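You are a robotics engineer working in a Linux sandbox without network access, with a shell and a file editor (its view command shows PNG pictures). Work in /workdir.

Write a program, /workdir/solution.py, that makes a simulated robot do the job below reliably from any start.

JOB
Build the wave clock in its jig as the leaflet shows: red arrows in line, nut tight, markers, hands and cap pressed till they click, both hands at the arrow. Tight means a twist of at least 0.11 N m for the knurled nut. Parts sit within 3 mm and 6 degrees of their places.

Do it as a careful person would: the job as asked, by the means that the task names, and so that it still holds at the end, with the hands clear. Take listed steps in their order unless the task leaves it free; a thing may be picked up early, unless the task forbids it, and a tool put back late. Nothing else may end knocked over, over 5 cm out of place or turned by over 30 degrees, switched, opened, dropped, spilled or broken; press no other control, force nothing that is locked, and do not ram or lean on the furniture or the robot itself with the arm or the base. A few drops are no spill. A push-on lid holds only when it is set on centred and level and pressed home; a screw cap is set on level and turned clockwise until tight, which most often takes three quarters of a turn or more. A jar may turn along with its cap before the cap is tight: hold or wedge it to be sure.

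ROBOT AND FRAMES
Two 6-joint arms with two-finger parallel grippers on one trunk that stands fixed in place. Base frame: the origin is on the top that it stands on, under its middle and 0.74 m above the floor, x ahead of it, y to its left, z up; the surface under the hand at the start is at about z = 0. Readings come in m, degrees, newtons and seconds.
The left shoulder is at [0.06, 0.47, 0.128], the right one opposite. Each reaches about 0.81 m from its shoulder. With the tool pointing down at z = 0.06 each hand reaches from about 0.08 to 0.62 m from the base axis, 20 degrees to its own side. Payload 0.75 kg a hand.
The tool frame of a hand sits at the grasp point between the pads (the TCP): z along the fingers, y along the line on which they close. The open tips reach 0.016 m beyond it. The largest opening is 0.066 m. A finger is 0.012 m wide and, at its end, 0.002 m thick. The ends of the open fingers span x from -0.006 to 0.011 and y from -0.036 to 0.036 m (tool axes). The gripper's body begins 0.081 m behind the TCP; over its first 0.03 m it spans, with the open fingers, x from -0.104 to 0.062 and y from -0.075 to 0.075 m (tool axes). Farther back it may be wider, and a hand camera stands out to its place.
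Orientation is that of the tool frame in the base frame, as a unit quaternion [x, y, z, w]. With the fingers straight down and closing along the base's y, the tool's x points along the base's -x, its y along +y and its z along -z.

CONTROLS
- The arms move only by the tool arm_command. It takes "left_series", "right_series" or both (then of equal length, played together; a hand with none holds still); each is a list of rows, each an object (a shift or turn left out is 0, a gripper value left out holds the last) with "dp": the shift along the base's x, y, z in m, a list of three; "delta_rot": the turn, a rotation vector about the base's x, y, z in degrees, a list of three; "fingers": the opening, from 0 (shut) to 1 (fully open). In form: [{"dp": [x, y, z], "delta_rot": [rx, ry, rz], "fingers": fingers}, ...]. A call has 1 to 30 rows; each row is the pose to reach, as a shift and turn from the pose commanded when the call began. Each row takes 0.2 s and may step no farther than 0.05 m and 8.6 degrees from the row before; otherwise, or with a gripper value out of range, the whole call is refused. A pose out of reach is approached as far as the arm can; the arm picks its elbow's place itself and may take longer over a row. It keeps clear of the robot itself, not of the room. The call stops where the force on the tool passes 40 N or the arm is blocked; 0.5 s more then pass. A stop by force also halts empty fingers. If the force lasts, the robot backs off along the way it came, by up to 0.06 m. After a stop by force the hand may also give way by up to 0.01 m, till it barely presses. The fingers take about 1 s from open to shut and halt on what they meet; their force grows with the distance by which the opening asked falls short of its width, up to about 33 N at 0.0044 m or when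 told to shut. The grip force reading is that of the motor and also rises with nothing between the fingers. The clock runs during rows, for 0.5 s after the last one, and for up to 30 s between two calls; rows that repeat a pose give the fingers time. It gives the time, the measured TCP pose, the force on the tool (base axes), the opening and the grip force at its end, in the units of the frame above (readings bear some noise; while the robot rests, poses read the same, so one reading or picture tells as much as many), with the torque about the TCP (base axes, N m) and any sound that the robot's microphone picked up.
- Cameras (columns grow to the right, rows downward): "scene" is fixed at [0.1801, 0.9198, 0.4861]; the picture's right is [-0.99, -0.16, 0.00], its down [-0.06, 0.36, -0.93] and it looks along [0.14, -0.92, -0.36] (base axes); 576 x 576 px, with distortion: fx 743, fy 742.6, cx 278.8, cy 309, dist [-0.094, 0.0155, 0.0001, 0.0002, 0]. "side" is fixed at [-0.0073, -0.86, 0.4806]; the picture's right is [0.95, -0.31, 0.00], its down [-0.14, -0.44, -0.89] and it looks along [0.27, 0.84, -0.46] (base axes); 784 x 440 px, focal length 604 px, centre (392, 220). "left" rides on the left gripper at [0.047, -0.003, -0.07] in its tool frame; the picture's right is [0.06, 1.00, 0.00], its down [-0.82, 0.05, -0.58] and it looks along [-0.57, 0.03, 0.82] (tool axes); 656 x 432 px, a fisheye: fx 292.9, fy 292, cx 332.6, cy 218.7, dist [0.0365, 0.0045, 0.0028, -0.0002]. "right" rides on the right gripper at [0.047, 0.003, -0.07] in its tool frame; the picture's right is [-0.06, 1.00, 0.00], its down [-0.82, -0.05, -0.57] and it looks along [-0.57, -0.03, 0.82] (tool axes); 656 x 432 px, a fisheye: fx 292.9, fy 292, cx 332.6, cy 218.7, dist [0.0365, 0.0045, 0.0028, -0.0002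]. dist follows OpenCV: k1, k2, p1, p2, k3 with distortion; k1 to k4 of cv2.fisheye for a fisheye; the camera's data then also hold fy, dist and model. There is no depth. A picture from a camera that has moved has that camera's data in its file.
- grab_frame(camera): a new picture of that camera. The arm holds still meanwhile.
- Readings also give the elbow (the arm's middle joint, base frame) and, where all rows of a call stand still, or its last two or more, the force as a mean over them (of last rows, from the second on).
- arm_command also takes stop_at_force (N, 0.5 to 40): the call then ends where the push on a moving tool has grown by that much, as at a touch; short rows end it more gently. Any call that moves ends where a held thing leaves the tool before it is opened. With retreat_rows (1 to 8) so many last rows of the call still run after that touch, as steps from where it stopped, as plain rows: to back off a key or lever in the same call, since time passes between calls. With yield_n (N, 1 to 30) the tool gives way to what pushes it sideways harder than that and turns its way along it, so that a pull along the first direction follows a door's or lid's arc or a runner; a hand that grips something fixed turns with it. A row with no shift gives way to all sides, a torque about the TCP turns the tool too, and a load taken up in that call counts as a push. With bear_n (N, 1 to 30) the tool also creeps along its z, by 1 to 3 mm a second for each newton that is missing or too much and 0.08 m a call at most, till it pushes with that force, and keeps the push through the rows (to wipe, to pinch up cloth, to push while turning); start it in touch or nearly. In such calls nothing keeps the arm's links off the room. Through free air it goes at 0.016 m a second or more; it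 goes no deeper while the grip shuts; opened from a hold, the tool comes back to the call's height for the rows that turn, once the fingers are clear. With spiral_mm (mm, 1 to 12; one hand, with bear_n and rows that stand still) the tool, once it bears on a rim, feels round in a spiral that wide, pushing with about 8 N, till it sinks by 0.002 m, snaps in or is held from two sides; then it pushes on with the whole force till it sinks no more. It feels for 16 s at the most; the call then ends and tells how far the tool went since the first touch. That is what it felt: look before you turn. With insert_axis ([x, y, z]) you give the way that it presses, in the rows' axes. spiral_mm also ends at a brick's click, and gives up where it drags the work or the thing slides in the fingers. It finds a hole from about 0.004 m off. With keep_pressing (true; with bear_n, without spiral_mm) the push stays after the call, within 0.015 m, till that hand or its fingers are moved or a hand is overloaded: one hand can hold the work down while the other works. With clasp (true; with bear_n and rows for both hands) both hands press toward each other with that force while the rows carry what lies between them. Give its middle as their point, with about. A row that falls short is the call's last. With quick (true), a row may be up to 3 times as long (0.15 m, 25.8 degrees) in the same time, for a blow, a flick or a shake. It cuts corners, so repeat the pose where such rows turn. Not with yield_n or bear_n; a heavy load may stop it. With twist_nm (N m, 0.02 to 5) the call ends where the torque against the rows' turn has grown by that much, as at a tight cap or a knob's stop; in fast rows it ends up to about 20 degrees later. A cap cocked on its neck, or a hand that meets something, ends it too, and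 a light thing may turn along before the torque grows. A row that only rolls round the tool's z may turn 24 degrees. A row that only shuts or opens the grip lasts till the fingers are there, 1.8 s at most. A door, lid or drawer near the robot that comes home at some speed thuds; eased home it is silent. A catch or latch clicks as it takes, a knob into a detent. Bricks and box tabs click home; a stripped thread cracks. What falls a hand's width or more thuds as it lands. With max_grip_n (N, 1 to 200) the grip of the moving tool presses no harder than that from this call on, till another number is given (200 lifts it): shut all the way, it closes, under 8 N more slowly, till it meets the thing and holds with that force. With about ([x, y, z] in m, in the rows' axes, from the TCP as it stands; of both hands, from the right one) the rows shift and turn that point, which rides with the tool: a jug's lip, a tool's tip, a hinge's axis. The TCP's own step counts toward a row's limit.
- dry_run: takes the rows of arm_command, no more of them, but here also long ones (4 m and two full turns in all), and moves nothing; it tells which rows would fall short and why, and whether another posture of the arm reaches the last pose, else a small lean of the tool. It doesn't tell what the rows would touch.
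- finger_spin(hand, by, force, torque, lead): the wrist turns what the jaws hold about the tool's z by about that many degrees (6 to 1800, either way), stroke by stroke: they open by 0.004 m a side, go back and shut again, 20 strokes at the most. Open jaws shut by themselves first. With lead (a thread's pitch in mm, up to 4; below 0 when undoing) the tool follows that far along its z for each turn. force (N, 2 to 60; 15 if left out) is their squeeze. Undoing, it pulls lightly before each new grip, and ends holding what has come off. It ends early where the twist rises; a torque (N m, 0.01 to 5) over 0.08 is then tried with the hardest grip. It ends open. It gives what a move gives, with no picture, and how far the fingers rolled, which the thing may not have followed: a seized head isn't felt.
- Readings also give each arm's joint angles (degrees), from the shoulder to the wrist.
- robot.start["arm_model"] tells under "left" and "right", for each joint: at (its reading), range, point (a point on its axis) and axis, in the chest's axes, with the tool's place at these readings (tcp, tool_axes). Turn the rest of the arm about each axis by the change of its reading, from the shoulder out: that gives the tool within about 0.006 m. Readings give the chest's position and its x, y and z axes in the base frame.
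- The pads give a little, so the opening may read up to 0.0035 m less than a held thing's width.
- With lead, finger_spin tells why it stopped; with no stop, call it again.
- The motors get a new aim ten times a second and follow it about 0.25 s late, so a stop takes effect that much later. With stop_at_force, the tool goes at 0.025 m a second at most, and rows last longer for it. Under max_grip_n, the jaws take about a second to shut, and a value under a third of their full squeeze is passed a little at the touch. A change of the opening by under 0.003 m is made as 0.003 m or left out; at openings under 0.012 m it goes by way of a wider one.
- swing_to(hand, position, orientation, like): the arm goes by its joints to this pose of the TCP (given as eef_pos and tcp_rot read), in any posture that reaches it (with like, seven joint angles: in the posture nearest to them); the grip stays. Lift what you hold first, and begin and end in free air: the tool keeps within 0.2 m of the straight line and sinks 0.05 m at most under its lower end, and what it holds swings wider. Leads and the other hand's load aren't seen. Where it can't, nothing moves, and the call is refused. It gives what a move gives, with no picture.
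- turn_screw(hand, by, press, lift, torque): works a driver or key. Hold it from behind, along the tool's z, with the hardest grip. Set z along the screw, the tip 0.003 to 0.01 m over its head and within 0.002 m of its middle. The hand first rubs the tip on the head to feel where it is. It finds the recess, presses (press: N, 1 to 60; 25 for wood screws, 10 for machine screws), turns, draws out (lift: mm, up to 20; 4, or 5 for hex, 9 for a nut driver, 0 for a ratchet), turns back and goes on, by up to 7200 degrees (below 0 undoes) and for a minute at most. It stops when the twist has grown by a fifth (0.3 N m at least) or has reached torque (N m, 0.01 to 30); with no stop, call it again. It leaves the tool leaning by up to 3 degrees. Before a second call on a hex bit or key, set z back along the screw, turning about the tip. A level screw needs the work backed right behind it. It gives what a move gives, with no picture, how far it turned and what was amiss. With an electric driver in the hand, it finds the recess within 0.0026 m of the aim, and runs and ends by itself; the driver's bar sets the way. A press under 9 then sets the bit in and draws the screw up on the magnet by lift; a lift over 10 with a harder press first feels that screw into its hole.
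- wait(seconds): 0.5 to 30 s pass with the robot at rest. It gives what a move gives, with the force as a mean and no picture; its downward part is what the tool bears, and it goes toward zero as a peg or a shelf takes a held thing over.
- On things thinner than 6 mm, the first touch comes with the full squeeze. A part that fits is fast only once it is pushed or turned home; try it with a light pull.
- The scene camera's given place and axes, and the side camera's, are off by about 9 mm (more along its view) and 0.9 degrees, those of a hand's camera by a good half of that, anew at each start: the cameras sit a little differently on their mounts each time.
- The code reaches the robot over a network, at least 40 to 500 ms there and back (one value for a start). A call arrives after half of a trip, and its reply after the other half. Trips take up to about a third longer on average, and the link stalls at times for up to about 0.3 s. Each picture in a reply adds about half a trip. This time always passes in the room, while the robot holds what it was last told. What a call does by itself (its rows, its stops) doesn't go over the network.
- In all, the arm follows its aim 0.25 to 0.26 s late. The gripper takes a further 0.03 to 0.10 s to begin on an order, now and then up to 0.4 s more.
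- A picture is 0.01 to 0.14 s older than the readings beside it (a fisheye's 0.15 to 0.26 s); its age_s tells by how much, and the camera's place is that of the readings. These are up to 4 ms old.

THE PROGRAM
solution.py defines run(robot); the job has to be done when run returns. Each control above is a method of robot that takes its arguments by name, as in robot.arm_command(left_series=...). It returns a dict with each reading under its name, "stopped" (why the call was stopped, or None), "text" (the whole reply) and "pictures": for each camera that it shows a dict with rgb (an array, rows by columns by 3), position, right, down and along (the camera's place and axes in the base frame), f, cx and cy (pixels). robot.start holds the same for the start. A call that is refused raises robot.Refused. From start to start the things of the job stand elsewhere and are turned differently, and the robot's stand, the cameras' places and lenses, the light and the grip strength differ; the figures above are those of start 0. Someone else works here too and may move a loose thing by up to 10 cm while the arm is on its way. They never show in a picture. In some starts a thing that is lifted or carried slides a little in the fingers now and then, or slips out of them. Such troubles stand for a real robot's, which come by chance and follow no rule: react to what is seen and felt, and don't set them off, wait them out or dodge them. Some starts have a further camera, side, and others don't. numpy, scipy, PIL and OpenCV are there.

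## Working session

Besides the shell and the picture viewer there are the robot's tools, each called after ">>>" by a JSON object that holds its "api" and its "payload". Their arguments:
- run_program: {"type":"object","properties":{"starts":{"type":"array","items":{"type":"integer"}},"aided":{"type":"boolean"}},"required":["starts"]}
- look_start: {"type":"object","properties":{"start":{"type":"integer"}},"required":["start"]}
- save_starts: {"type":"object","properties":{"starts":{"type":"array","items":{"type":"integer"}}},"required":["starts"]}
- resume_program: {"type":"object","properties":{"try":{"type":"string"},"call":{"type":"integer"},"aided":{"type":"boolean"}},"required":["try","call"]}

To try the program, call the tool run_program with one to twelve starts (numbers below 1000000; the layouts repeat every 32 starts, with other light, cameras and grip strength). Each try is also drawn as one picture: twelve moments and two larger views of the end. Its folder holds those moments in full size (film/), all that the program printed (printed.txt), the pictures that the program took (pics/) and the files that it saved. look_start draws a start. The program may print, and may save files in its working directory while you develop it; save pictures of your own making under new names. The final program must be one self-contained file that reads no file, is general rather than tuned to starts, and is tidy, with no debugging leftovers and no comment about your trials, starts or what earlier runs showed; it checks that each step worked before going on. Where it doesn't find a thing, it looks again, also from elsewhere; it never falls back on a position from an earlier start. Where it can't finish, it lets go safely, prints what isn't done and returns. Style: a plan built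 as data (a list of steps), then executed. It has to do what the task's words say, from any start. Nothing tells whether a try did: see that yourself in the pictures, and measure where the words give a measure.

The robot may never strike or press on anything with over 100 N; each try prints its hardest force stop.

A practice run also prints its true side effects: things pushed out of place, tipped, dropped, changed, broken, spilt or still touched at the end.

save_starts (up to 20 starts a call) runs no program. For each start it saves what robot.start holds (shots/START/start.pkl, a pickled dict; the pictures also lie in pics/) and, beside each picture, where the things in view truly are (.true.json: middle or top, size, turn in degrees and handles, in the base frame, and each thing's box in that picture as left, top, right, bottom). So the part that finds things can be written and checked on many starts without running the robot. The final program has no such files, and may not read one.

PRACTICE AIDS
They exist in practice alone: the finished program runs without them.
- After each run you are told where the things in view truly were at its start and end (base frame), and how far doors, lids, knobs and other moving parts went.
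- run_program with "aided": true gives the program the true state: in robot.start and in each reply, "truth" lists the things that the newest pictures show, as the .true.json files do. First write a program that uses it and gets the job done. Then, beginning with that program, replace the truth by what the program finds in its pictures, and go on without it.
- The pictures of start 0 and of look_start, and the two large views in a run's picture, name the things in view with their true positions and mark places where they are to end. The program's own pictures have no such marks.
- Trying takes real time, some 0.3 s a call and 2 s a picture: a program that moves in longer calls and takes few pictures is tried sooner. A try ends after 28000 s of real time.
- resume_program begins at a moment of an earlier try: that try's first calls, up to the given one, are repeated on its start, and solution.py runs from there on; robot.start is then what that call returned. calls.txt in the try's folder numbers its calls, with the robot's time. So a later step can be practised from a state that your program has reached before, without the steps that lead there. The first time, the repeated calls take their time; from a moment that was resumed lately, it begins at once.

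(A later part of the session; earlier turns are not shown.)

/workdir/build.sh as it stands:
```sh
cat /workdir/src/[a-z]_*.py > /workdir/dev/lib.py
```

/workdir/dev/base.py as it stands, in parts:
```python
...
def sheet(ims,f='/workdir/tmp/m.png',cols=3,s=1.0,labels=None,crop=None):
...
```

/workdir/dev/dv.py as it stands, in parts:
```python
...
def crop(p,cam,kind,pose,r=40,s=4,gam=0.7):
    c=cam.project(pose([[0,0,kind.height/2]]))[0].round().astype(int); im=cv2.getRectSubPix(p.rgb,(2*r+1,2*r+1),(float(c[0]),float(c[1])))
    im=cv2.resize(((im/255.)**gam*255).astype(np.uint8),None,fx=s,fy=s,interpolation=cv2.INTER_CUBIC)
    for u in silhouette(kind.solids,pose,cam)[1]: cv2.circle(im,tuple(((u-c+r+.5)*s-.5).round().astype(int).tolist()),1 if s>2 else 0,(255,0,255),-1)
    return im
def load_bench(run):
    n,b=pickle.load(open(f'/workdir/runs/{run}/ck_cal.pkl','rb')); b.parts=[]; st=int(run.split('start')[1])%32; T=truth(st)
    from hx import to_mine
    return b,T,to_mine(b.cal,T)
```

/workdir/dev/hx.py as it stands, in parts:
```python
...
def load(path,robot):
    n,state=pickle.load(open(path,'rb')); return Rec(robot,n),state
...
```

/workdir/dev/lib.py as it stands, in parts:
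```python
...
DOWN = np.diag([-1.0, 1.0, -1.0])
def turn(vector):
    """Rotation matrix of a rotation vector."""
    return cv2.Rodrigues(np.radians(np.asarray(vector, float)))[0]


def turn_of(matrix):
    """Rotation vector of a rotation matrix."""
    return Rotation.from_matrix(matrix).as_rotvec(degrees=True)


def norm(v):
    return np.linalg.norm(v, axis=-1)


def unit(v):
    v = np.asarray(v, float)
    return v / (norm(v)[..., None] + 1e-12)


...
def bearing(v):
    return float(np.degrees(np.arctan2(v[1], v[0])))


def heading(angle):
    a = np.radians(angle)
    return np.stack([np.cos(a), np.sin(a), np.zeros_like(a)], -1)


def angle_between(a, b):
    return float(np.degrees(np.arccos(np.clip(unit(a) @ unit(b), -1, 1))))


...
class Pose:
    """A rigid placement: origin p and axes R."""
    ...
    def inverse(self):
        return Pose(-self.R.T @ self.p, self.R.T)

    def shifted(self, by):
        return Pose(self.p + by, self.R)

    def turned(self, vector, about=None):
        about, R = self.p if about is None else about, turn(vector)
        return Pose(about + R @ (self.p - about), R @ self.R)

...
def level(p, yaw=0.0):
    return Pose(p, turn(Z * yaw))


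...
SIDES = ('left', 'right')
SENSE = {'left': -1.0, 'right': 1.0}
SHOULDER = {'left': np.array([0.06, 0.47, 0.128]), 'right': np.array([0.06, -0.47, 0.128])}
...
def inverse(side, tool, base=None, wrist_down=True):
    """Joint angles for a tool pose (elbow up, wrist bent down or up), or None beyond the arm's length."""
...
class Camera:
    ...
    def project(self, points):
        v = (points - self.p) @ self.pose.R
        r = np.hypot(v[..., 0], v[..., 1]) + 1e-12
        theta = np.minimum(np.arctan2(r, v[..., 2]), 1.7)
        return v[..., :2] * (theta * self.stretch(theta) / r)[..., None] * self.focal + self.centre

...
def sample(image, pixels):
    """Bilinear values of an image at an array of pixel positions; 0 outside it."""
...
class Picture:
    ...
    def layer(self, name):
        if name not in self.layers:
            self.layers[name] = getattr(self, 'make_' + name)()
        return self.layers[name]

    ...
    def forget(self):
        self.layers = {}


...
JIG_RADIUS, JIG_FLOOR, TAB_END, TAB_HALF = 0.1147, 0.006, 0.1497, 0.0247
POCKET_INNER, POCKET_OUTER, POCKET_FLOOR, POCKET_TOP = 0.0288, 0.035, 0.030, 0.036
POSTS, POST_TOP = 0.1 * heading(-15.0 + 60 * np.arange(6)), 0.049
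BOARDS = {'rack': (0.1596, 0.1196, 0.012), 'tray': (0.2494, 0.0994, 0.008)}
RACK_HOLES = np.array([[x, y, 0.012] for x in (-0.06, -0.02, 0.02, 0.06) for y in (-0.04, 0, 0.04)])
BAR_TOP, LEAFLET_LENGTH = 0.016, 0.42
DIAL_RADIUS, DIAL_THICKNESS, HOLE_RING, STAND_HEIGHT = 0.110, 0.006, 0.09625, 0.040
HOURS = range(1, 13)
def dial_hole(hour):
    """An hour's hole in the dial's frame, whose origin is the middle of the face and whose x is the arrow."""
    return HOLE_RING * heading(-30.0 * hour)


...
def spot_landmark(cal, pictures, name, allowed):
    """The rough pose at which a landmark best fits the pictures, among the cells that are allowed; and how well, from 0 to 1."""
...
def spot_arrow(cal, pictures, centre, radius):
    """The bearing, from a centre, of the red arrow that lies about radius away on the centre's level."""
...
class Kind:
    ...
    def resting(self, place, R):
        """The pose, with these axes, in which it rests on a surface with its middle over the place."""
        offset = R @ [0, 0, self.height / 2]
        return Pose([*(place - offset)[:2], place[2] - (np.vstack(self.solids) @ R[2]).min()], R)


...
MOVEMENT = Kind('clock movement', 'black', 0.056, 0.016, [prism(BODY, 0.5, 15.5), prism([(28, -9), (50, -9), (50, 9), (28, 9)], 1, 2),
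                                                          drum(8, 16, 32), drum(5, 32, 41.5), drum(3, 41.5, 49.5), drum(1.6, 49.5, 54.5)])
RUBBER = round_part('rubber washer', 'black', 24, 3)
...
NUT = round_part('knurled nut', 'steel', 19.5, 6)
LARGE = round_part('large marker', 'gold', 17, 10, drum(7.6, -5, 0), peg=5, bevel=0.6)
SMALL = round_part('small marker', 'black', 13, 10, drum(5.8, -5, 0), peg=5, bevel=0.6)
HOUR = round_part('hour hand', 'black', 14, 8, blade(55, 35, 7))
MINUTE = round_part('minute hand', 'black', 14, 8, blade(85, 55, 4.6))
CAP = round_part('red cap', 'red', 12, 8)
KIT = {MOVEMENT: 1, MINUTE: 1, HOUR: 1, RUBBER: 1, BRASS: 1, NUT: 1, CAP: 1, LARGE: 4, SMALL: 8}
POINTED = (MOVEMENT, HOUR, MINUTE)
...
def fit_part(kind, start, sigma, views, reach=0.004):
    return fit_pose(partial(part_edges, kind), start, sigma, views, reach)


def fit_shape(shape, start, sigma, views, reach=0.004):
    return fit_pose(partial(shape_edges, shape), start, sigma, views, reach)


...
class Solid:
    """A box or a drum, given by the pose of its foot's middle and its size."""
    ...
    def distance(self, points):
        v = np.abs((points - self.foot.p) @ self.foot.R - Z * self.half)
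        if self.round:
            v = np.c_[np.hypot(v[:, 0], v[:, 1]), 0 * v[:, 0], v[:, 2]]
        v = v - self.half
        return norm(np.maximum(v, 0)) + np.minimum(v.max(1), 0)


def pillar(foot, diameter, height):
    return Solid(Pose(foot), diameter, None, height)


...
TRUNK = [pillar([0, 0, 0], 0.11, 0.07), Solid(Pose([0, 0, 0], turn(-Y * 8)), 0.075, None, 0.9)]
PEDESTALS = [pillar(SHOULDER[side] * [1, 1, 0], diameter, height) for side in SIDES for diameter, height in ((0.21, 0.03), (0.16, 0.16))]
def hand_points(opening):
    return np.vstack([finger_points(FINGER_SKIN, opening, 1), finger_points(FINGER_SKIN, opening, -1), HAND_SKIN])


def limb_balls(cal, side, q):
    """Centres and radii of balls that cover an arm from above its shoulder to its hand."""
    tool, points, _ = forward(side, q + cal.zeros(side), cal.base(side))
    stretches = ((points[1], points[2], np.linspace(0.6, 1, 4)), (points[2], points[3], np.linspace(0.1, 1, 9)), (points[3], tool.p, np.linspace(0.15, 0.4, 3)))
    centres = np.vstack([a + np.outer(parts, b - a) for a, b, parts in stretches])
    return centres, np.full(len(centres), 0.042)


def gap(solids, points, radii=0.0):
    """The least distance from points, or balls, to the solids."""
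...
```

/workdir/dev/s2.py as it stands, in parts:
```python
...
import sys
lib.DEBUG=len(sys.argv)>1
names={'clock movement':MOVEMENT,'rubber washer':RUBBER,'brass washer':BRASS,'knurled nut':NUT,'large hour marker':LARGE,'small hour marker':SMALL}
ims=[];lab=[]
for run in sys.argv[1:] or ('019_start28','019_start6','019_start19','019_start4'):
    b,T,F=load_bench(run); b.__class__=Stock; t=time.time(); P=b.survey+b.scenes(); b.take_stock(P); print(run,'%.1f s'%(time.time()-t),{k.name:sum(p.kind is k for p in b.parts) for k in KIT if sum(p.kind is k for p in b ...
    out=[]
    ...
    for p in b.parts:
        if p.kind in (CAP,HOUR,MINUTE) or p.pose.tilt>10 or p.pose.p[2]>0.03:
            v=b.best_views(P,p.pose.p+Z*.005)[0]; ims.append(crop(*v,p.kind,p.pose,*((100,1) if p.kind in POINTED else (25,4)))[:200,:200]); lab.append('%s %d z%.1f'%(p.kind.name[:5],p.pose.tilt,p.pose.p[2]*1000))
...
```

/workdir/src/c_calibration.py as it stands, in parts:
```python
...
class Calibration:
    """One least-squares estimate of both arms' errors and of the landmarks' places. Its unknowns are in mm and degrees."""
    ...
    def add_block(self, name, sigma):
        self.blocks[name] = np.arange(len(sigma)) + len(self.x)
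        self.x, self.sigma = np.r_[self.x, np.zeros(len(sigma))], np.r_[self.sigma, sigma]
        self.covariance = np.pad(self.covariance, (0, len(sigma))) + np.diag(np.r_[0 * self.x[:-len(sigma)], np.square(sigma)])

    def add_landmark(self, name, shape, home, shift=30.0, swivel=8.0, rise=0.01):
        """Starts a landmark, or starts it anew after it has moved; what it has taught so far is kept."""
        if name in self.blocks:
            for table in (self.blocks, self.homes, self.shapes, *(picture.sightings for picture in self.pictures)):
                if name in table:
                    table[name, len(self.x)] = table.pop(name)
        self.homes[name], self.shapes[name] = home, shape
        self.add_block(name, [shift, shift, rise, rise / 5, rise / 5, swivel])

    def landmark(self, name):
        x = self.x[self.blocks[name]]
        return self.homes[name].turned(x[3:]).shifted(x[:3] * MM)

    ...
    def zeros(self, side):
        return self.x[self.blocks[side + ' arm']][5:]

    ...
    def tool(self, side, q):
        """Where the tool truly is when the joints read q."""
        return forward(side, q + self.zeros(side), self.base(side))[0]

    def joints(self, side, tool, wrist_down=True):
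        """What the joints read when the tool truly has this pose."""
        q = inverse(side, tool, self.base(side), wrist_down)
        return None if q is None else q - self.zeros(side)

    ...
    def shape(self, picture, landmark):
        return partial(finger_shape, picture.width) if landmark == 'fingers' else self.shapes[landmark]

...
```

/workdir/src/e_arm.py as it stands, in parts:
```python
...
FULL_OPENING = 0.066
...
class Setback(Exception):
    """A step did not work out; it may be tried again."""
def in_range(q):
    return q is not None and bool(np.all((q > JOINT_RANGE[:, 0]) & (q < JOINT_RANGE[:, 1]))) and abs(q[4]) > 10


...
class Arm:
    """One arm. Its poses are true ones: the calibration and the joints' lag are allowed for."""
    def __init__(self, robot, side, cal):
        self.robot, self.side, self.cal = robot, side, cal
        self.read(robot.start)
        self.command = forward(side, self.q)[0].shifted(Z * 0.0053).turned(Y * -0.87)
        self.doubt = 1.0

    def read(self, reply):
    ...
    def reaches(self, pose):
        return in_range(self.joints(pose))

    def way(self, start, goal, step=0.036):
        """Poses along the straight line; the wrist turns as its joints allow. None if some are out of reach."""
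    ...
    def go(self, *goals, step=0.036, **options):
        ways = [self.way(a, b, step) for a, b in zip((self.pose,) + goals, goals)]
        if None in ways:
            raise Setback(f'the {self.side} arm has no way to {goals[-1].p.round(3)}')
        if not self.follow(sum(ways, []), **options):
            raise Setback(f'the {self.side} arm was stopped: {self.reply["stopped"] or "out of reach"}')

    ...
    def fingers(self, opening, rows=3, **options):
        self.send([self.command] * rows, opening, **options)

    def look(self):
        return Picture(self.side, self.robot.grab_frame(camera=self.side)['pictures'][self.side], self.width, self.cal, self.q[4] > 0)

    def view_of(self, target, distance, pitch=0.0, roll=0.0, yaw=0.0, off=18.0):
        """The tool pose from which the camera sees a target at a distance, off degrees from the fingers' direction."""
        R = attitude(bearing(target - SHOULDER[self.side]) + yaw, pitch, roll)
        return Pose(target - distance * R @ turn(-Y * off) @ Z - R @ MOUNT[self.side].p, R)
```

```bash
cd /workdir; cp -r src tmp/src_ctx3; python - <<'E'
import re
p='src/c_calibration.py'; s=open(p).read()
a=s.index("    def add_landmark"); b=s.index("    def landmark(self, name)")
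s=s[:a]+'''    def add_landmark(self, name, shape, home):
        """Enters a thing that stands level, at a known height, somewhere near its home pose."""
        self.homes[name], self.shapes[name] = home, shape
        self.add_block(name, [30, 30, 0.01, 0.002, 0.002, 8])

'''+s[b:]
open(p,'w').write(s)
E
cat > src/h_bench.py <<'E'


# ---------------------------------------------------------------- the workplace

TABLE = Solid(Pose([0.3, 0, -0.1]), 3, 3, 0.1)
STAND_SIZE = 0.15
REST = {side: Pose([0.27, SHOULDER[side][1] * 0.95, 0.22], DOWN) for side in SIDES}
CRUISING_HEIGHTS = (0.06, 0.08, 0.1, 0.125, 0.18)
# Ways of looking at a place: the tool's pitch, roll and yaw.
VIEWS = [(-22, 0, 0), (10, 70, -20), (5, -70, 20), (25, 0, 35), (-10, 100, 40), (20, -20, -40), (-10, -100, -30), (-35, 0, 30), (35, 0, 0), (0, 150, 0), (-40, 0, -30)]
WIDE_VIEWS = [(-8, 0, 0), (0, 80, 0), (0, -80, 0)] + VIEWS
CLOSE_VIEWS = [(-12, 0, -15), (20, 0, 30), (22, 0, -35)] + VIEWS
SHAPES = {'dial': dial_shape, 'jig': jig_shape, **{name: partial(board_shape, name) for name in BOARDS}}
# Where each landmark is looked for: by which arm, and within which ranges of x and y.
HAUNTS = {'dial': ('left', (0.03, 0.52), (0.12, 0.52)), 'jig': ('left', (0.12, 0.48), (-0.11, 0.22)),
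          'tray': ('right', (0.25, 0.6), (-0.42, -0.02)), 'rack': ('right', (0.08, 0.44), (-0.38, -0.02))}


@dataclass(eq=False)
class Part:
    """A part on the bench or in the clock."""
    kind: Kind
    pose: Pose
    fitted: bool = False

    @property
    def middle(self):
        return self.kind.middle(self.pose)

    def solids(self):
        """Its body, then what stands out from it."""
        if self.kind is MOVEMENT:
            return [Solid(self.pose, 0.056, 0.056, 0.016), Solid(self.pose, 0.008, None, 0.032), Solid(self.pose, 0.005, None, 0.0415),
                    Solid(self.pose, 0.003, None, 0.0545), Solid(self.pose @ level([0.039, 0, 0]), 0.022, 0.018, 0.002)]
        solids = [Solid(self.pose, self.kind.width, None, self.kind.height)]
        if self.kind in (HOUR, MINUTE):
            length, breadth = self.kind.solids[1].max(0)[:2]
            solids.append(Solid(self.pose @ level([length / 2, 0, 0]), length, 2 * breadth, 0.0015))
        return solids


class Bench:
    """What is known of the workplace, and how the arms get about in it."""

    def __init__(self, robot):
        self.robot, self.cal = robot, Calibration()
        self.arms = {side: Arm(robot, side, self.cal) for side in SIDES}
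        self.left, self.right = self.arms.values()
        self.places, self.parts, self.stand = {'table': Pose()}, [], None

    def tall_solids(self):
        foot, length = (self.places['leaflet'], LEAFLET_LENGTH + 0.04) if 'leaflet' in self.places else (level([0.48, 0.04, 0]), 0.66)
        return TRUNK + PEDESTALS + [Solid(foot @ Pose(X * 0.005, turn(Y * 30)), 0.02, length, 0.31)]

    def surfaces(self, without=()):
        """The flat-topped things on which a part can lie."""
        solids = [Solid(self.places[name], *size) for name, size in BOARDS.items() if name in self.places]
        if 'jig' in self.places:
            jig = self.places['jig']
            solids += [Solid(jig, 2 * JIG_RADIUS, None, JIG_FLOOR), Solid(jig @ level([0.12, 0, 0]), 0.06, 2 * TAB_HALF, JIG_FLOOR),
                       Solid(jig @ level([0.008, 0, 0]), 0.096, 0.08, POCKET_FLOOR)]
        if 'dial' in self.places and 'dial' not in without:
            solids.append(pillar(self.places['dial'].p * [1, 1, 0], 2 * DIAL_RADIUS, self.places['dial'].p[2]))
        return solids + [self.stand] * bool(self.stand)

    def solids(self, without=()):
        """All the low things that a hand could run into, the table included."""
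        solids = [TABLE] + self.surfaces(without) + [solid for part in self.parts if part not in without for solid in part.solids()]
        if 'jig' in self.places:
            jig = self.places['jig']
            solids += [Solid(jig, 2 * POCKET_OUTER, 2 * POCKET_OUTER, POCKET_TOP)] + [pillar(jig(post), 0.012, POST_TOP) for post in POSTS]
        if 'tray' in self.places:
            solids += [Solid(self.places['tray'] @ level([x, -0.025, 0]), 0.008, 0.034, BAR_TOP) for x in (-0.09, -0.03, 0.03)]
        return solids

    def headroom(self, arm, pose):
        """How far an arm with its tool at this pose stays from the tall things and from itself; negative if it cannot get there."""
        q = arm.joints(pose)
        if not in_range(q):
            return -1.0
        hand, tall = pose(hand_points(0.04)[::3]), self.tall_solids()
        centres, radii = limb_balls(self.cal, arm.side, q)
        upper_arm = np.vstack([SHOULDER[arm.side] + np.outer([0, 0.5], centres[0] - SHOULDER[arm.side]), centres[:3]])
        return min(gap(tall, hand), gap(tall + [TABLE], centres[3:], radii[3:]), norm(hand[:, None] - upper_arm).min() - 0.045)

    def route(self, arm, goal):
        """Waypoints up, across as low as is safe, and down to the goal; None if there are none."""
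        start, shoulder, solids = arm.pose, SHOULDER[arm.side], self.solids()
        least = min(0.015, self.headroom(arm, goal) - 0.003, max(self.headroom(arm, start), 0) - 0.003)
        skin = np.vstack([hand_points(arm.width)[::2], hand_points(FULL_OPENING)[::2] if arm.load is None else arm.load.points()])
        for detour, height in itertools.product((None, 0.34, 0.26), CRUISING_HEIGHTS):
            across = [pose.shifted(Z * max(0, height - pose.p[2])) for pose in (start, goal)]
            first, last = map(arm.joints, across)
            if first is None or last is None:
                continue
            if detour:
                middle = self.cal.tool(arm.side, (first + last) / 2)
                outward = heading(np.clip(bearing(middle.p - shoulder) * SENSE[arm.side], -70, 65) * SENSE[arm.side])
                across.insert(1, Pose(shoulder * [1, 1, 0] + detour * outward + Z * max(pose.p[2] for pose in across), middle.R))
            ways = [arm.way(a, b, 0.025) for a, b in zip(across, across[1:])]
            if None in ways or not in_range(last) or not arm.reaches(goal):
                continue
            poses = sum(ways, across[:1])
            if all(gap(solids, pose(skin)) > 0.012 for pose in poses) and all(self.headroom(arm, pose) > least for pose in poses[2::2]):
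                stops = across + [goal]
                return [b for a, b in zip([start] + stops, stops) if norm(b.p - a.p) > 0.002 or norm(turn_of(b.R @ a.R.T)) > 1] or [goal]
        return None

    def travel(self, arm, goal, alone=True, **options):
        """Takes an arm to the goal by a clear route, after sending the other arm out of the way."""
        other = self.left if arm is self.right else self.right
        if alone and abs(other.pose.p[1] - goal.p[1]) < 0.45 and norm(other.pose.p - REST[other.side].p) > 0.03:
            self.travel(other, REST[other.side], alone=False)
        stops = self.route(arm, goal)
        if stops is None:
            raise Setback(f'the {arm.side} arm has no clear way to {goal.p.round(3)}')
        arm.go(*stops, **options)

    def viewpoints(self, arm, target, distance, views=VIEWS):
        """Tool poses, clear of everything, from which an arm's camera sees the target."""
        for farther, (pitch, roll, yaw) in itertools.product((1, 1.35), views):
            pose = arm.view_of(target, distance * farther, pitch, roll, yaw)
            if self.headroom(arm, pose) > 0.025 and gap(self.solids(), pose(hand_points(FULL_OPENING))) > 0.02 and self.route(arm, pose):
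                yield pose

    def looks(self, arm, target, distance, count, views=VIEWS):
        """Pictures of the target from one viewpoint after the other."""
        for pose in itertools.islice(self.viewpoints(arm, target, distance, views), count):
            self.travel(arm, pose, opening=FULL_OPENING if arm.load is None else None, rest=2)
            yield arm.look()

    def view(self, picture):
        return picture, self.cal.camera(picture)

    def learn_fingers(self, arm):
        """Places the camera against the fingers."""
        self.travel(arm, REST[arm.side].turned(Y * 15).shifted(X * 0.05), alone=False, opening=FULL_OPENING)
        for opening in (0.018, FULL_OPENING):
            arm.fingers(opening, 5)
            self.cal.absorb(arm.look(), ['fingers'])

    def find_landmark(self, name):
        """Looks about until a landmark's edges are found; gives its pose and the picture."""
        def allowed(cells):
            x, y = cells[..., 0], cells[..., 1]
            taken = [norm(cells - pose.p) < 0.09 for other, pose in self.places.items() if other in HAUNTS and other != name]
            return (x > xs[0]) & (x < xs[1]) & (y > ys[0]) & (y < ys[1]) & ~np.any(taken, axis=0)

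        side, xs, ys = HAUNTS[name]
        for picture in self.looks(self.arms[side], np.array([min(np.mean(xs), 0.36), np.mean(ys), 0.02]), 0.35, 6, WIDE_VIEWS):
            pose, score = spot_landmark(self.cal, [picture], name, allowed)
            if score < 0.45:
                continue
            if name not in BOARDS:
                plain = partial(dial_shape, hours=(), centre=False) if name == 'dial' else partial(jig_shape, turned=False)
                pose = fit_shape(plain, pose, (20, 20, 0.01, 0.01, 0.01, 0.01), [self.view(picture)], 0.02).pose
                yaw = spot_arrow(self.cal, [picture], pose.p + Z * JIG_FLOOR * (name == 'jig'), 0.07 if name == 'dial' else 0.13)
                if yaw is None:
                    continue
                pose = level(pose.p, yaw)
            fit = fit_shape(SHAPES[name], pose, (15, 15, 8, 2, 2, 5), [self.view(picture)], 0.015 if name in BOARDS else 0.008)
            if fit.support > 0.4 and fit.count > 35:
                return level([*fit.pose.p[:2], pose.p[2]], fit.pose.yaw), picture
        raise Setback(f'the {name} was not found')

    def absorb(self, pictures, names=None, reach=None):
        for picture in pictures:
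            self.cal.absorb(picture, names or list(self.cal.homes), reach)
            self.places.update({name: self.cal.landmark(name) for name in self.cal.homes})
            picture.forget()

    def add_landmark(self, name):
        pose, picture = self.find_landmark(name)
        self.cal.add_landmark(name, SHAPES[name], pose)
        self.absorb([picture], [name], 14)

    def tour(self, arm, target, count, names=None):
        """Calibrates an arm on pictures of the landmarks from several sides."""
        self.absorb(self.looks(arm, target, 0.2, count), names)

    def scenes(self):
        return [picture for picture in self.cal.pictures if 'fingers' not in picture.sightings]

    def find_leaflet(self):
        """The leaflet's foot is the first pale edge beyond the jig."""
        pose, score = spot_landmark(self.cal, self.scenes(), 'leaflet', lambda cells: cells[..., 0] > self.places['jig'].p[0] + JIG_RADIUS)
        if score > 0.5:
            self.places['leaflet'] = pose

    def calibrate(self):
        """Finds the dial, the jig, the rack and the tray, and calibrates both arms on them."""
        for arm in self.arms.values():
            self.learn_fingers(arm)
        self.add_landmark('dial')
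        self.tour(self.left, self.places['dial'].p, 5)
        self.add_landmark('jig')
        self.find_leaflet()
        self.tour(self.left, self.places['jig'].p + Z * 0.02, 6)
        self.find_leaflet()
        self.add_landmark('tray')
        self.add_landmark('rack')
        self.tour(self.right, (self.places['rack'].p + self.places['tray'].p) / 2, 5, list(BOARDS))
        self.tour(self.right, self.places['rack'].p, 2)
        self.tour(self.right, self.places['jig'].p + Z * 0.02, 5)
        self.absorb(self.scenes())
        self.find_leaflet()
        self.stand = pillar(self.places['dial'].p * [1, 1, 0], STAND_SIZE, STAND_HEIGHT)
E
cat > src/i_stock.py <<'E'


# ---------------------------------------------------------------- finding the parts

CELL = 0.002
BENCH_AREA = ((-0.03, 0.68), (-0.56, 0.52))
# Places that the survey looks at, and by which arm; those of the second round only if something is still missing.
SURVEY = [[('right', 0.1, -0.03), ('right', 0.06, -0.2), ('right', 0.2, -0.36), ('right', 0.38, -0.38), ('right', 0.56, -0.3), ('right', 0.4, -0.08), ('left', 0.14, 0.08)],
          [('left', 0.3, 0.05), ('left', 0.44, 0.2), ('left', 0.3, 0.36), ('left', 0.08, 0.2), ('right', 0.25, -0.15), ('right', 0.44, -0.2), ('right', 0.4, -0.5)]]


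def likeness(kind, pose, views):
    """How much more of a part's colour the views show inside its outline than around it."""
    scores = []
    for picture, camera in views:
        hulls = [cv2.convexHull(camera.project(pose(solid)).astype(np.float32))[:, 0] for solid in kind.solids[:1 if kind is MOVEMENT else None]]
        corner = np.vstack(hulls).min(0).round() - 10
        width, height = np.minimum(np.vstack(hulls).max(0) - corner + 10, 700).astype(int)
        inside = np.zeros((height, width), np.uint8)
        for hull in hulls:
            cv2.fillConvexPoly(inside, ((hull - corner) * 16).round().astype(np.int32), 1, cv2.LINE_8, 4)
        away = cv2.distanceTransform(1 - inside, cv2.DIST_L2, 3)
        pixels = np.dstack(np.meshgrid(np.arange(width), np.arange(height))) + corner
        tone, clear = sample(picture.layer(kind.tone), pixels), sample(picture.layer('clear'), pixels) > 0.99
        inner, ring = clear & (inside > 0), clear & (away > 1.2) & (away < 5)
        if inner.sum() > 20 and ring.sum() > 20:
            scores.append(tone[inner].mean() - tone[ring].mean())
    return float(np.mean(scores)) if scores else 0.0


def footprint(kind, yaw):
    """A filter that answers to a part's shape, seen from above, in a map of its colour."""
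    solids = kind.solids[:2 if kind in (HOUR, MINUTE) else 1]
    reach = int(max(norm(solid[:, :2]).max() for solid in solids) / CELL) + 6
    inside = np.zeros((2 * reach + 1,) * 2, np.uint8)
    for solid in solids:
        cv2.fillConvexPoly(inside, cv2.convexHull(((level([0, 0, 0], yaw)(solid)[:, 1::-1] / CELL + reach) * 16).astype(np.int32)), 1, cv2.LINE_8, 4)
    away = cv2.distanceTransform(1 - inside, cv2.DIST_L2, 3)
    ring = (away > 1.5) & (away < 4)
    return (inside / inside.sum() - ring / ring.sum()).astype(np.float32)


def attitudes_at_rest(kind, yaw):
    """The ways in which a part can lie."""
    if kind is MOVEMENT:
        return [turn(Z * (yaw + k)) for k in (0, 90, 180, 270)]
    if kind in POINTED:
        return [turn(Z * yaw), turn(Z * yaw) @ turn(X * 180) @ turn(Y * -np.degrees(0.0065 / kind.solids[1][:, 0].max()))]
    tilts = {LARGE: (44, 90), SMALL: (53, 90), CAP: (90,), NUT: (90,)}.get(kind, ())
    return [np.eye(3)] + [turn(X * 180)] * bool(kind.peg) + [turn(Z * k) @ turn(Y * tilt) for tilt in tilts for k in range(0, 360 if kind.peg else 180, 45)]


def overlap(a, b):
    return min(solid.distance(second.middle[None])[0] - second.kind.width / 4 for first, second in ((a, b), (b, a)) for solid in first.solids()) < 0


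class Stock(Bench):
    """The bench with its loose parts."""

    def loose(self, kind=None):
        return [part for part in self.parts if not part.fitted and kind in (None, part.kind)]

    def missing(self, kind):
        return KIT[kind] - sum(part.kind is kind for part in self.parts) - sum(bool(arm.load) and arm.load.part.kind is kind for arm in self.arms.values())

    def floor(self, points):
        """The height of the surface, parts aside, under each point."""
        flat = np.reshape(points, (-1, 3)) * [1, 1, 0] + Z * 0.003
        return np.max([(top.distance(flat) < 0) * 2 * top.half[2] for top in self.surfaces()], axis=0).reshape(np.shape(points)[:-1])

    def on_board(self, name, point):
        return Solid(self.places[name], *BOARDS[name]).distance(point[None] * [1, 1, 0] + Z * 0.003)[0] < 0

    def best_views(self, pictures, point, count=3):
        """The nearest views of a point that differ in direction."""
        chosen = []
        for picture, camera in sorted(map(self.view, pictures), key=lambda view: norm(view[1].p - point)):
            around = camera.project(point + 0.008 * heading(np.arange(0, 360, 90.0)))
            sight = unit(camera.p - point)
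            if sample(picture.layer('clear'), around).min() > 0.99 and sight[2] > 0.45 and all(angle_between(sight, c.p - point) > 10 for _, c in chosen):
                chosen.append((picture, camera))
        return chosen[:count]

    def examine(self, kind, place, yaw, pictures, known=None):
        """How well, from 0 to 1, a part of this kind explains the pictures of a place, and in what pose; no pose if they do not show the place."""
        def tried(start, favour):
            upright = abs(start.R[2, 2]) > 0.99
            fit = fit_part(kind, start, (4, 4, 0.15, 0.3, 0.3, 15 if kind in POINTED or not upright else 0.01), views, 0.005)
            return (fit.support + likeness(kind, fit.pose, views)) / 2 + favour + 0.03 * upright, fit.pose

        place = np.array([*place[:2], self.floor(place)])
        views = self.best_views(pictures, place + Z * 0.008)
        if not views:
            return 0.0, None
        holes = list(self.places['rack'](RACK_HOLES)) + [self.places['dial'](dial_hole(hour)) for hour in HOURS]
        likely = [Pose(hole) for hole in holes if kind.peg and norm((hole - place)[:2]) < 0.006]
        likely += [level([*place[:2], BAR_TOP], yaw)] * (not kind.peg and self.on_board('tray', place))
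        results = [tried(start, 0.1 * bool(kind.peg)) for start in likely] + ([tried(known, 0)] if known else [])
        if max((score for score, _ in results), default=0) < 0.8:
            starts = [kind.resting(place, R) for R in attitudes_at_rest(kind, yaw)]
            results += [tried(start, 0) for start in starts[:2] + sorted(starts[2:], key=lambda start: -likeness(kind, start, views))[:5]]
        return max(results, key=lambda result: result[0])

    def tone_maps(self, pictures, cells):
        """For each colour, the share of the pictures that show it just above each cell."""
        cells = cells + Z * (self.floor(cells) + 0.006)[..., None]
        totals, count = {kind.tone: np.zeros(cells.shape[:2], np.float32) for kind in KIT}, np.zeros(cells.shape[:2], np.float32)
        for picture, camera in map(self.view, pictures):
            pixels, sight = camera.project(cells), camera.p - cells
            weight = sample(picture.layer('clear'), pixels) * (sight[..., 2] > 0.55 * norm(sight)) * (norm(sight) < 0.45)
            count += weight
            for tone, total in totals.items():
                total += weight * sample(picture.layer(tone), pixels)
        return {tone: total / np.maximum(count, 1) for tone, total in totals.items()}

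    def open_ground(self, cells):
        """Which cells are neither under the robot, the leaflet or a known part, nor on a red arrow."""
        flat = cells.reshape(-1, 3)
        arrows = [pillar(self.places[name](X * radius) * [1, 1, 0], 0.01, 1) for name, radius in (('jig', 0.13), ('dial', 0.07))]
        free = np.min([solid.distance(flat) for solid in TRUNK + PEDESTALS + arrows], axis=0) > 0.012
        if 'leaflet' in self.places:
            x, y, _ = self.places['leaflet'].inverse()(flat).T
            free &= (x < -0.005) | (np.abs(y) > LEAFLET_LENGTH / 2 + 0.02)
        for solid in (solid for part in self.parts for solid in part.solids()):
            near = norm(flat[:, :2] - solid.foot.p[:2]) < 2 * norm(solid.half) + 0.01
            free[near] &= solid.distance(flat[near] + Z * solid.foot(Z * solid.half)[2]) > 0.003
        return free.reshape(cells.shape[:2])

    def take_stock(self, pictures, centre=(0.3, 0.0), radius=0.7):
        """Brings the list of loose parts within a radius of a centre up to date with the pictures."""
        for part in self.loose():
            if norm(part.middle[:2] - centre[:2]) < radius:
                score, pose = self.examine(part.kind, part.middle, part.pose.yaw, pictures, part.pose)
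                part.pose = pose or part.pose
                if pose and score < 0.5:
                    self.parts.remove(part)
        xs, ys = (np.arange(max(c - radius - 0.03, low), min(c + radius + 0.03, high), CELL) for c, (low, high) in zip(centre, BENCH_AREA))
        cells = np.stack(np.meshgrid(xs, ys, [0], indexing='ij'), -1)[:, :, 0]
        maps, allowed, found = self.tone_maps(pictures, cells), self.open_ground(cells) & (norm(cells[..., :2] - centre[:2]) < radius), []
        for kind in filter(self.missing, KIT):
            yaws = range(0, 90, 10) if kind is MOVEMENT else range(0, 360, 6) if kind in POINTED else [0]
            answers = np.array([cv2.filter2D(maps[kind.tone], -1, footprint(kind, yaw), borderType=cv2.BORDER_REPLICATE) for yaw in yaws])
            peaks, sure = answers.max(0) * allowed, 0
            for _ in range(self.missing(kind) + 7):
                at = np.unravel_index(peaks.argmax(), peaks.shape)
                if peaks[at] < 0.22 or sure >= self.missing(kind):
                    break
                peaks *= norm(cells - cells[at]) > 0.9 * kind.width
                score, pose = self.examine(kind, cells[at], yaws[answers[:, at[0], at[1]].argmax()], pictures)
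                if score > 0.5:
                    found.append((score, Part(kind, pose)))
                    sure += score > 0.72
        for _, part in sorted(found, key=lambda pair: -pair[0]):
            if self.missing(part.kind) and not any(overlap(part, other) for other in self.parts):
                self.parts.append(part)
        for picture in pictures:
            picture.forget()

    def survey(self, kinds, pictures=()):
        """Looks over the bench until all parts of these kinds are known."""
        for places in SURVEY:
            pictures = [*pictures, *(picture for side, x, y in places for picture in self.looks(self.arms[side], np.array([x, y, 0]), 0.28, 2, WIDE_VIEWS))]
            self.take_stock(pictures)
            if not any(map(self.missing, kinds)):
                return
E
python - <<'E'
p='/workdir/src/e_arm.py'; s=open(p).read()
s=s.replace("        self.robot, self.side, self.cal = robot, side, cal\n","        self.robot, self.side, self.cal, self.load = robot, side, cal, None\n")
open(p,'w').write(s)
p='/workdir/dev/dv.py'; s=open(p).read()
s=s.replace("b.parts=[]; st=","b.parts=[]\n    if not hasattr(b,'places'):\n        b.places={'table':Pose(),'leaflet':b.leaflet,**{n:b.cal.landmark(n) for n in b.cal.homes}}; b.shots=b.__dict__.pop('survey')\n        for a in b.arms.values(): a.load=None\n    st=")
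open(p,'w').write(s)
p='/workdir/dev/s2.py'; s=open(p).read()
s=s.replace("b.survey+","b.shots+").replace("lib.DEBUG=len(sys.argv)>1\n","""if len(sys.argv)>1:
    ex=Stock.examine
    def ex2(s,k,pl,y,P,known=None):
        r=ex(s,k,pl,y,P,known); print('   ',k.name,pl[:2].round(3),round(r[0],2),r[1] and round(r[1].tilt)); return r
    Stock.examine=ex2
""").replace("p.pose.p[2]>0.03:","p.pose.p[2]>0.03 or p.kind is RUBBER:")
open(p,'w').write(s)
E
sh build.sh; cd dev; python s2.py
```

```text
Traceback (most recent call last):
  File "/workdir/dev/s2.py", line 11, in <module>
    b,T,F=load_bench(run); b.__class__=Stock; t=time.time(); P=b.shots+b.scenes(); b.take_stock(P); print(run,'%.1f s'%(time.time()-t),{k.name:sum(p.kind is k for p in b.parts) for k in KIT if sum(p.kind is k for p in b.parts)!=KIT[k]})
                                                                                   ~~~~~~~~~~~~^^^
  File "/workdir/dev/lib.py", line 1373, in take_stock
    score, pose = self.examine(kind, cells[at], yaws[answers[:, at[0], at[1]].argmax()], pictures)
                  ~~~~~~~~~~~~^^^^^^^^^^^^^^^^^^^^^^^^^^^^^^^^^^^^^^^^^^^^^^^^^^^^^^^^^^^^^^^^^^^^
  File "/workdir/dev/lib.py", line 1321, in examine
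    likely += [level([*place[:2], BAR_TOP], yaw)] * (not kind.peg and self.on_board('tray', place))
              ~~~~~~~~~~~~~~~~~~~~~~~~~~~~~~~~~~~~^~~~~~~~~~~~~~~~~~~~~~~~~~~~~~~~~~~~~~~~~~~~~~~~~
TypeError: can't multiply sequence by non-int of type 'numpy.bool'
```

View /workdir/tmp/m.png

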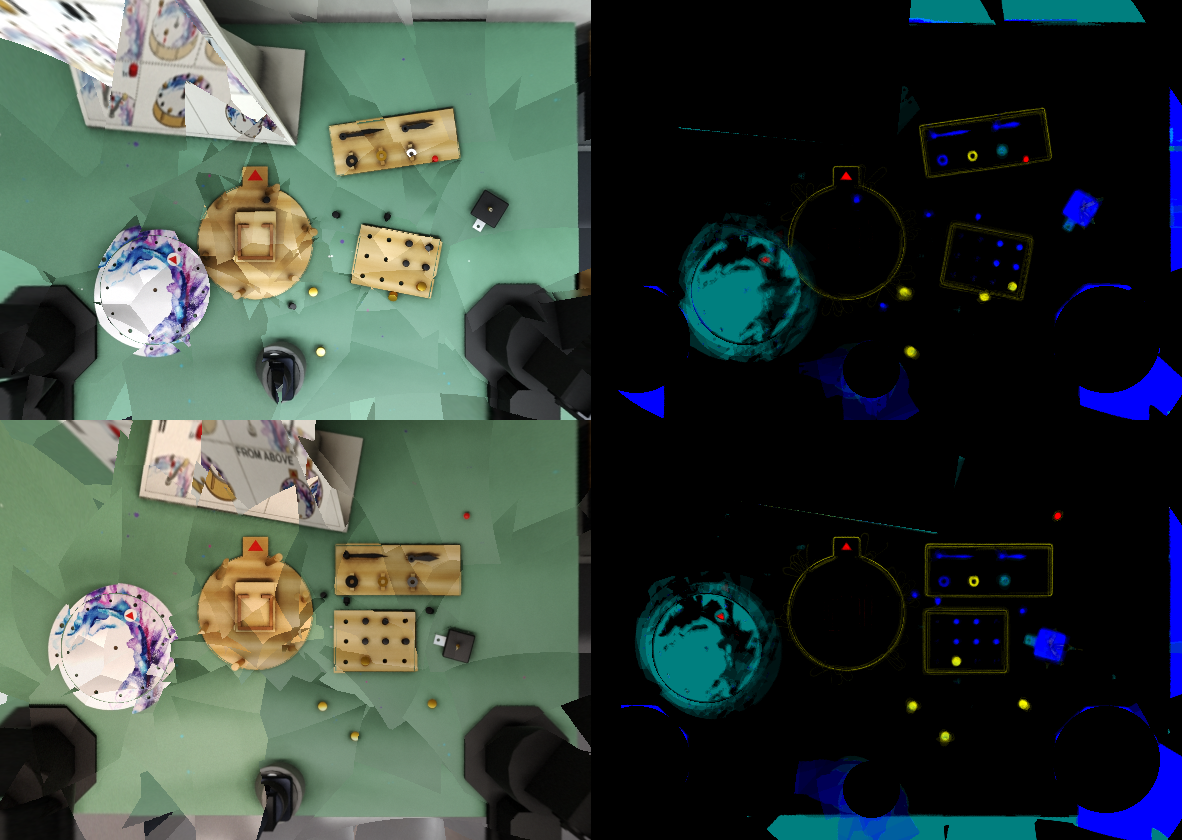

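```bash
cd /workdir; python - <<'E'
p='/workdir/src/i_stock.py'; s=open(p).read()
s=s.replace("        return Solid(self.places[name], *BOARDS[name]).distance(point[None] * [1, 1, 0] + Z * 0.003)[0] < 0","        return bool(Solid(self.places[name], *BOARDS[name]).distance(point[None] * [1, 1, 0] + Z * 0.003)[0] < 0)")
open(p,'w').write(s)
E
sh build.sh; cd dev; python s2.py
```

```text
019_start28 7.9 s {}
  
019_start6 7.7 s {'minute hand': 0}
  
019_start19 8.7 s {'minute hand': 0, 'hour hand': 0}
  large marker [ 0.14  -0.069] e=[ 0.7 -1.5 -0.4] tilt 0/0 yaw 0/-95.0
019_start4 8.1 s {'knurled nut': 0}
  knurled nut MISSING
  small marker [ 0.34  -0.095] e=[-0.2  0.9  1.5] tilt 180/91 yaw -0/-176.0
```

```bash
cd /workdir/dev; python s2.py 019_start19 019_start4 | grep -v "marker \["; cat > s4.py <<'E'
from dv import *
import sys
ims=[];lab=[]
for run in ('019_start28','019_start6','019_start19','019_start4'):
    b,T,F=load_bench(run); b.__class__=Stock; P=b.shots+b.scenes(); tray=b.places['tray']
    for k,pos in ((MINUTE,[-.1,.025,.016]),(HOUR,[.025,.025,.016]),(NUT,[.03,-.025,.016])):
        pose=tray@level(pos); V=b.best_views(P,pose.p+Z*.008)
        sc,po=b.examine(k,pose.p,pose.yaw,P); f=fit_part(k,pose,(4,4,.15,.3,.3,15),V,0.005)
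        print(run,k.name,round(sc,2),round(f.support,2),round(likeness(k,f.pose,V),2),(tray.inverse()@f.pose).p,round((tray.inverse()@f.pose).yaw))
        if run[-2:] in('19','t4'):
          for v in V: ims.append(crop(*v,k,f.pose,*((100,1) if k in POINTED else (25,4)))[:200,:200]); lab.append(run[9:])
sheet(ims,cols=6,labels=lab)
E
python s4.py
```

```text
    clock movement [ 0.106 -0.296] 0.8 0
    minute hand [ 0.594 -0.548] 0.22 176
    minute hand [ 0.658 -0.548] 0.21 0
    minute hand [ 0.244 -0.552] 0.24 0
    minute hand [ 0.176 -0.554] 0.0 None
    minute hand [ 0.606 -0.552] 0.23 176
    minute hand [ 0.58  -0.548] 0.23 176
    minute hand [ 0.626 -0.55 ] 0.23 0
    minute hand [ 0.672 -0.548] 0.22 0
    hour hand [ 0.614 -0.548] 0.23 0
    hour hand [ 0.082 -0.28 ] 0.32 0
    hour hand [ 0.092 -0.322] 0.37 173
    hour hand [ 0.66 -0.55] 0.23 0
    hour hand [ 0.122 -0.27 ] 0.25 0
    hour hand [ 0.628 -0.55 ] 0.24 173
    hour hand [ 0.13  -0.312] 0.35 0
    hour hand [ 0.672 -0.546] 0.25 173
    rubber washer [ 0.124 -0.308] 0.24 0
    rubber washer [ 0.182 -0.558] 0.29 0
    rubber washer [ 0.086 -0.286] 0.3 0
    rubber washer [ 0.118 -0.276] 0.28 0
    rubber washer [ 0.358 -0.092] 0.63 0
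    rubber washer [ 0.474 -0.554] 0.3 0
    rubber washer [ 0.438 -0.556] 0.3 0
    rubber washer [ 0.636 -0.552] 0.26 0
    brass washer [ 0.096 -0.15 ] 0.33 0
    brass washer [ 0.138 -0.07 ] 0.47 0
    brass washer [ 0.278 -0.296] 0.32 0
    brass washer [0.132 0.   ] 0.39 0
    brass washer [ 0.358 -0.152] 0.75 0
    knurled nut [ 0.096 -0.256] 0.52 0
    knurled nut [ 0.36  -0.214] 0.68 0
    knurled nut [ 0.456 -0.554] 0.39 90
    knurled nut [0.318 0.264] 0.37 0
    knurled nut [0.354 0.356] 0.46 0
    knurled nut [0.31  0.356] 0.41 0
    knurled nut [0.19 0.29] 0.37 0
    knurled nut [0.338 0.288] 0.33 0
    red cap [ 0.358 -0.402] 0.86 0
019_start19 9.0 s {'minute hand': 0, 'hour hand': 0}
    clock movement [ 0.284 -0.398] 0.84 0
    minute hand [ 0.252 -0.392] 0.24 0
    minute hand [ 0.292 -0.366] 0.29 0
    minute hand [ 0.304 -0.358] 0.22 0
    minute hand [ 0.24  -0.398] 0.25 0
    minute hand [ 0.274 -0.426] 0.22 176
    minute hand [ 0.312 -0.404] 0.22 176
    minute hand [ 0.518 -0.13 ] 0.7 0
    minute hand [ 0.232 -0.408] 0.2 0
    hour hand [ 0.256 -0.394] 0.32 173
    hour hand [ 0.292 -0.37 ] 0.3 173
    hour hand [ 0.312 -0.402] 0.33 173
    hour hand [ 0.276 -0.424] 0.3 173
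    hour hand [ 0.278 -0.374] 0.26 173
    hour hand [ 0.576 -0.242] 0.72 0
    hour hand [ 0.3  -0.38] 0.24 0
    hour hand [ 0.264 -0.384] 0.3 173
    rubber washer [ 0.264 -0.392] 0.29 0
    rubber washer [ 0.29  -0.376] 0.29 0
    rubber washer [ 0.28  -0.418] 0.28 0
    rubber washer [ 0.476 -0.164] 0.77 0
    brass washer [ 0.288 -0.214] 0.37 0
    brass washer [ 0.314 -0.172] 0.36 0
    brass washer [ 0.504 -0.218] 0.81 0
    knurled nut [ 0.306 -0.426] 0.53 0
    knurled nut [ 0.536 -0.274] 0.4 90
    knurled nut [0.386 0.28 ] 0.48 0
    knurled nut [0.332 0.198] 0.34 0
    knurled nut [0.344 0.29 ] 0.39 0
    knurled nut [0.358 0.216] 0.38 0
    knurled nut [0.326 0.268] 0.24 0
    knurled nut [0.2   0.248] 0.48 0
    red cap [ 0.412 -0.31 ] 0.82 0
019_start4 8.2 s {'knurled nut': 0}
  knurled nut MISSING
019_start28 minute hand 0.8 0.91 0.63 [-0.1    0.026  0.016] 0
019_start28 hour hand 0.73 0.79 0.62 [0.025 0.026 0.016] 0
019_start28 knurled nut 0.82 0.82 0.74 [ 0.03  -0.025  0.016] -3
019_start6 minute hand 0.76 0.94 0.51 [-0.1    0.026  0.016] 0
019_start6 hour hand 0.73 0.79 0.61 [0.025 0.025 0.016] 0
019_start6 knurled nut 0.8 0.91 0.64 [ 0.03  -0.025  0.016] 0
019_start19 minute hand 0.67 0.77 0.51 [-0.1    0.026  0.016] 0
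019_start19 hour hand 0.77 0.89 0.59 [0.025 0.025 0.016] 0
019_start19 knurled nut 0.68 0.7 0.61 [ 0.03  -0.024  0.016] -1
019_start4 minute hand 0.7 0.88 0.46 [-0.1    0.026  0.016] 0
019_start4 hour hand 0.71 0.86 0.5 [0.025 0.025 0.016] 0
019_start4 knurled nut 0.77 0.81 0.66 [ 0.03  -0.025  0.016] 1
```

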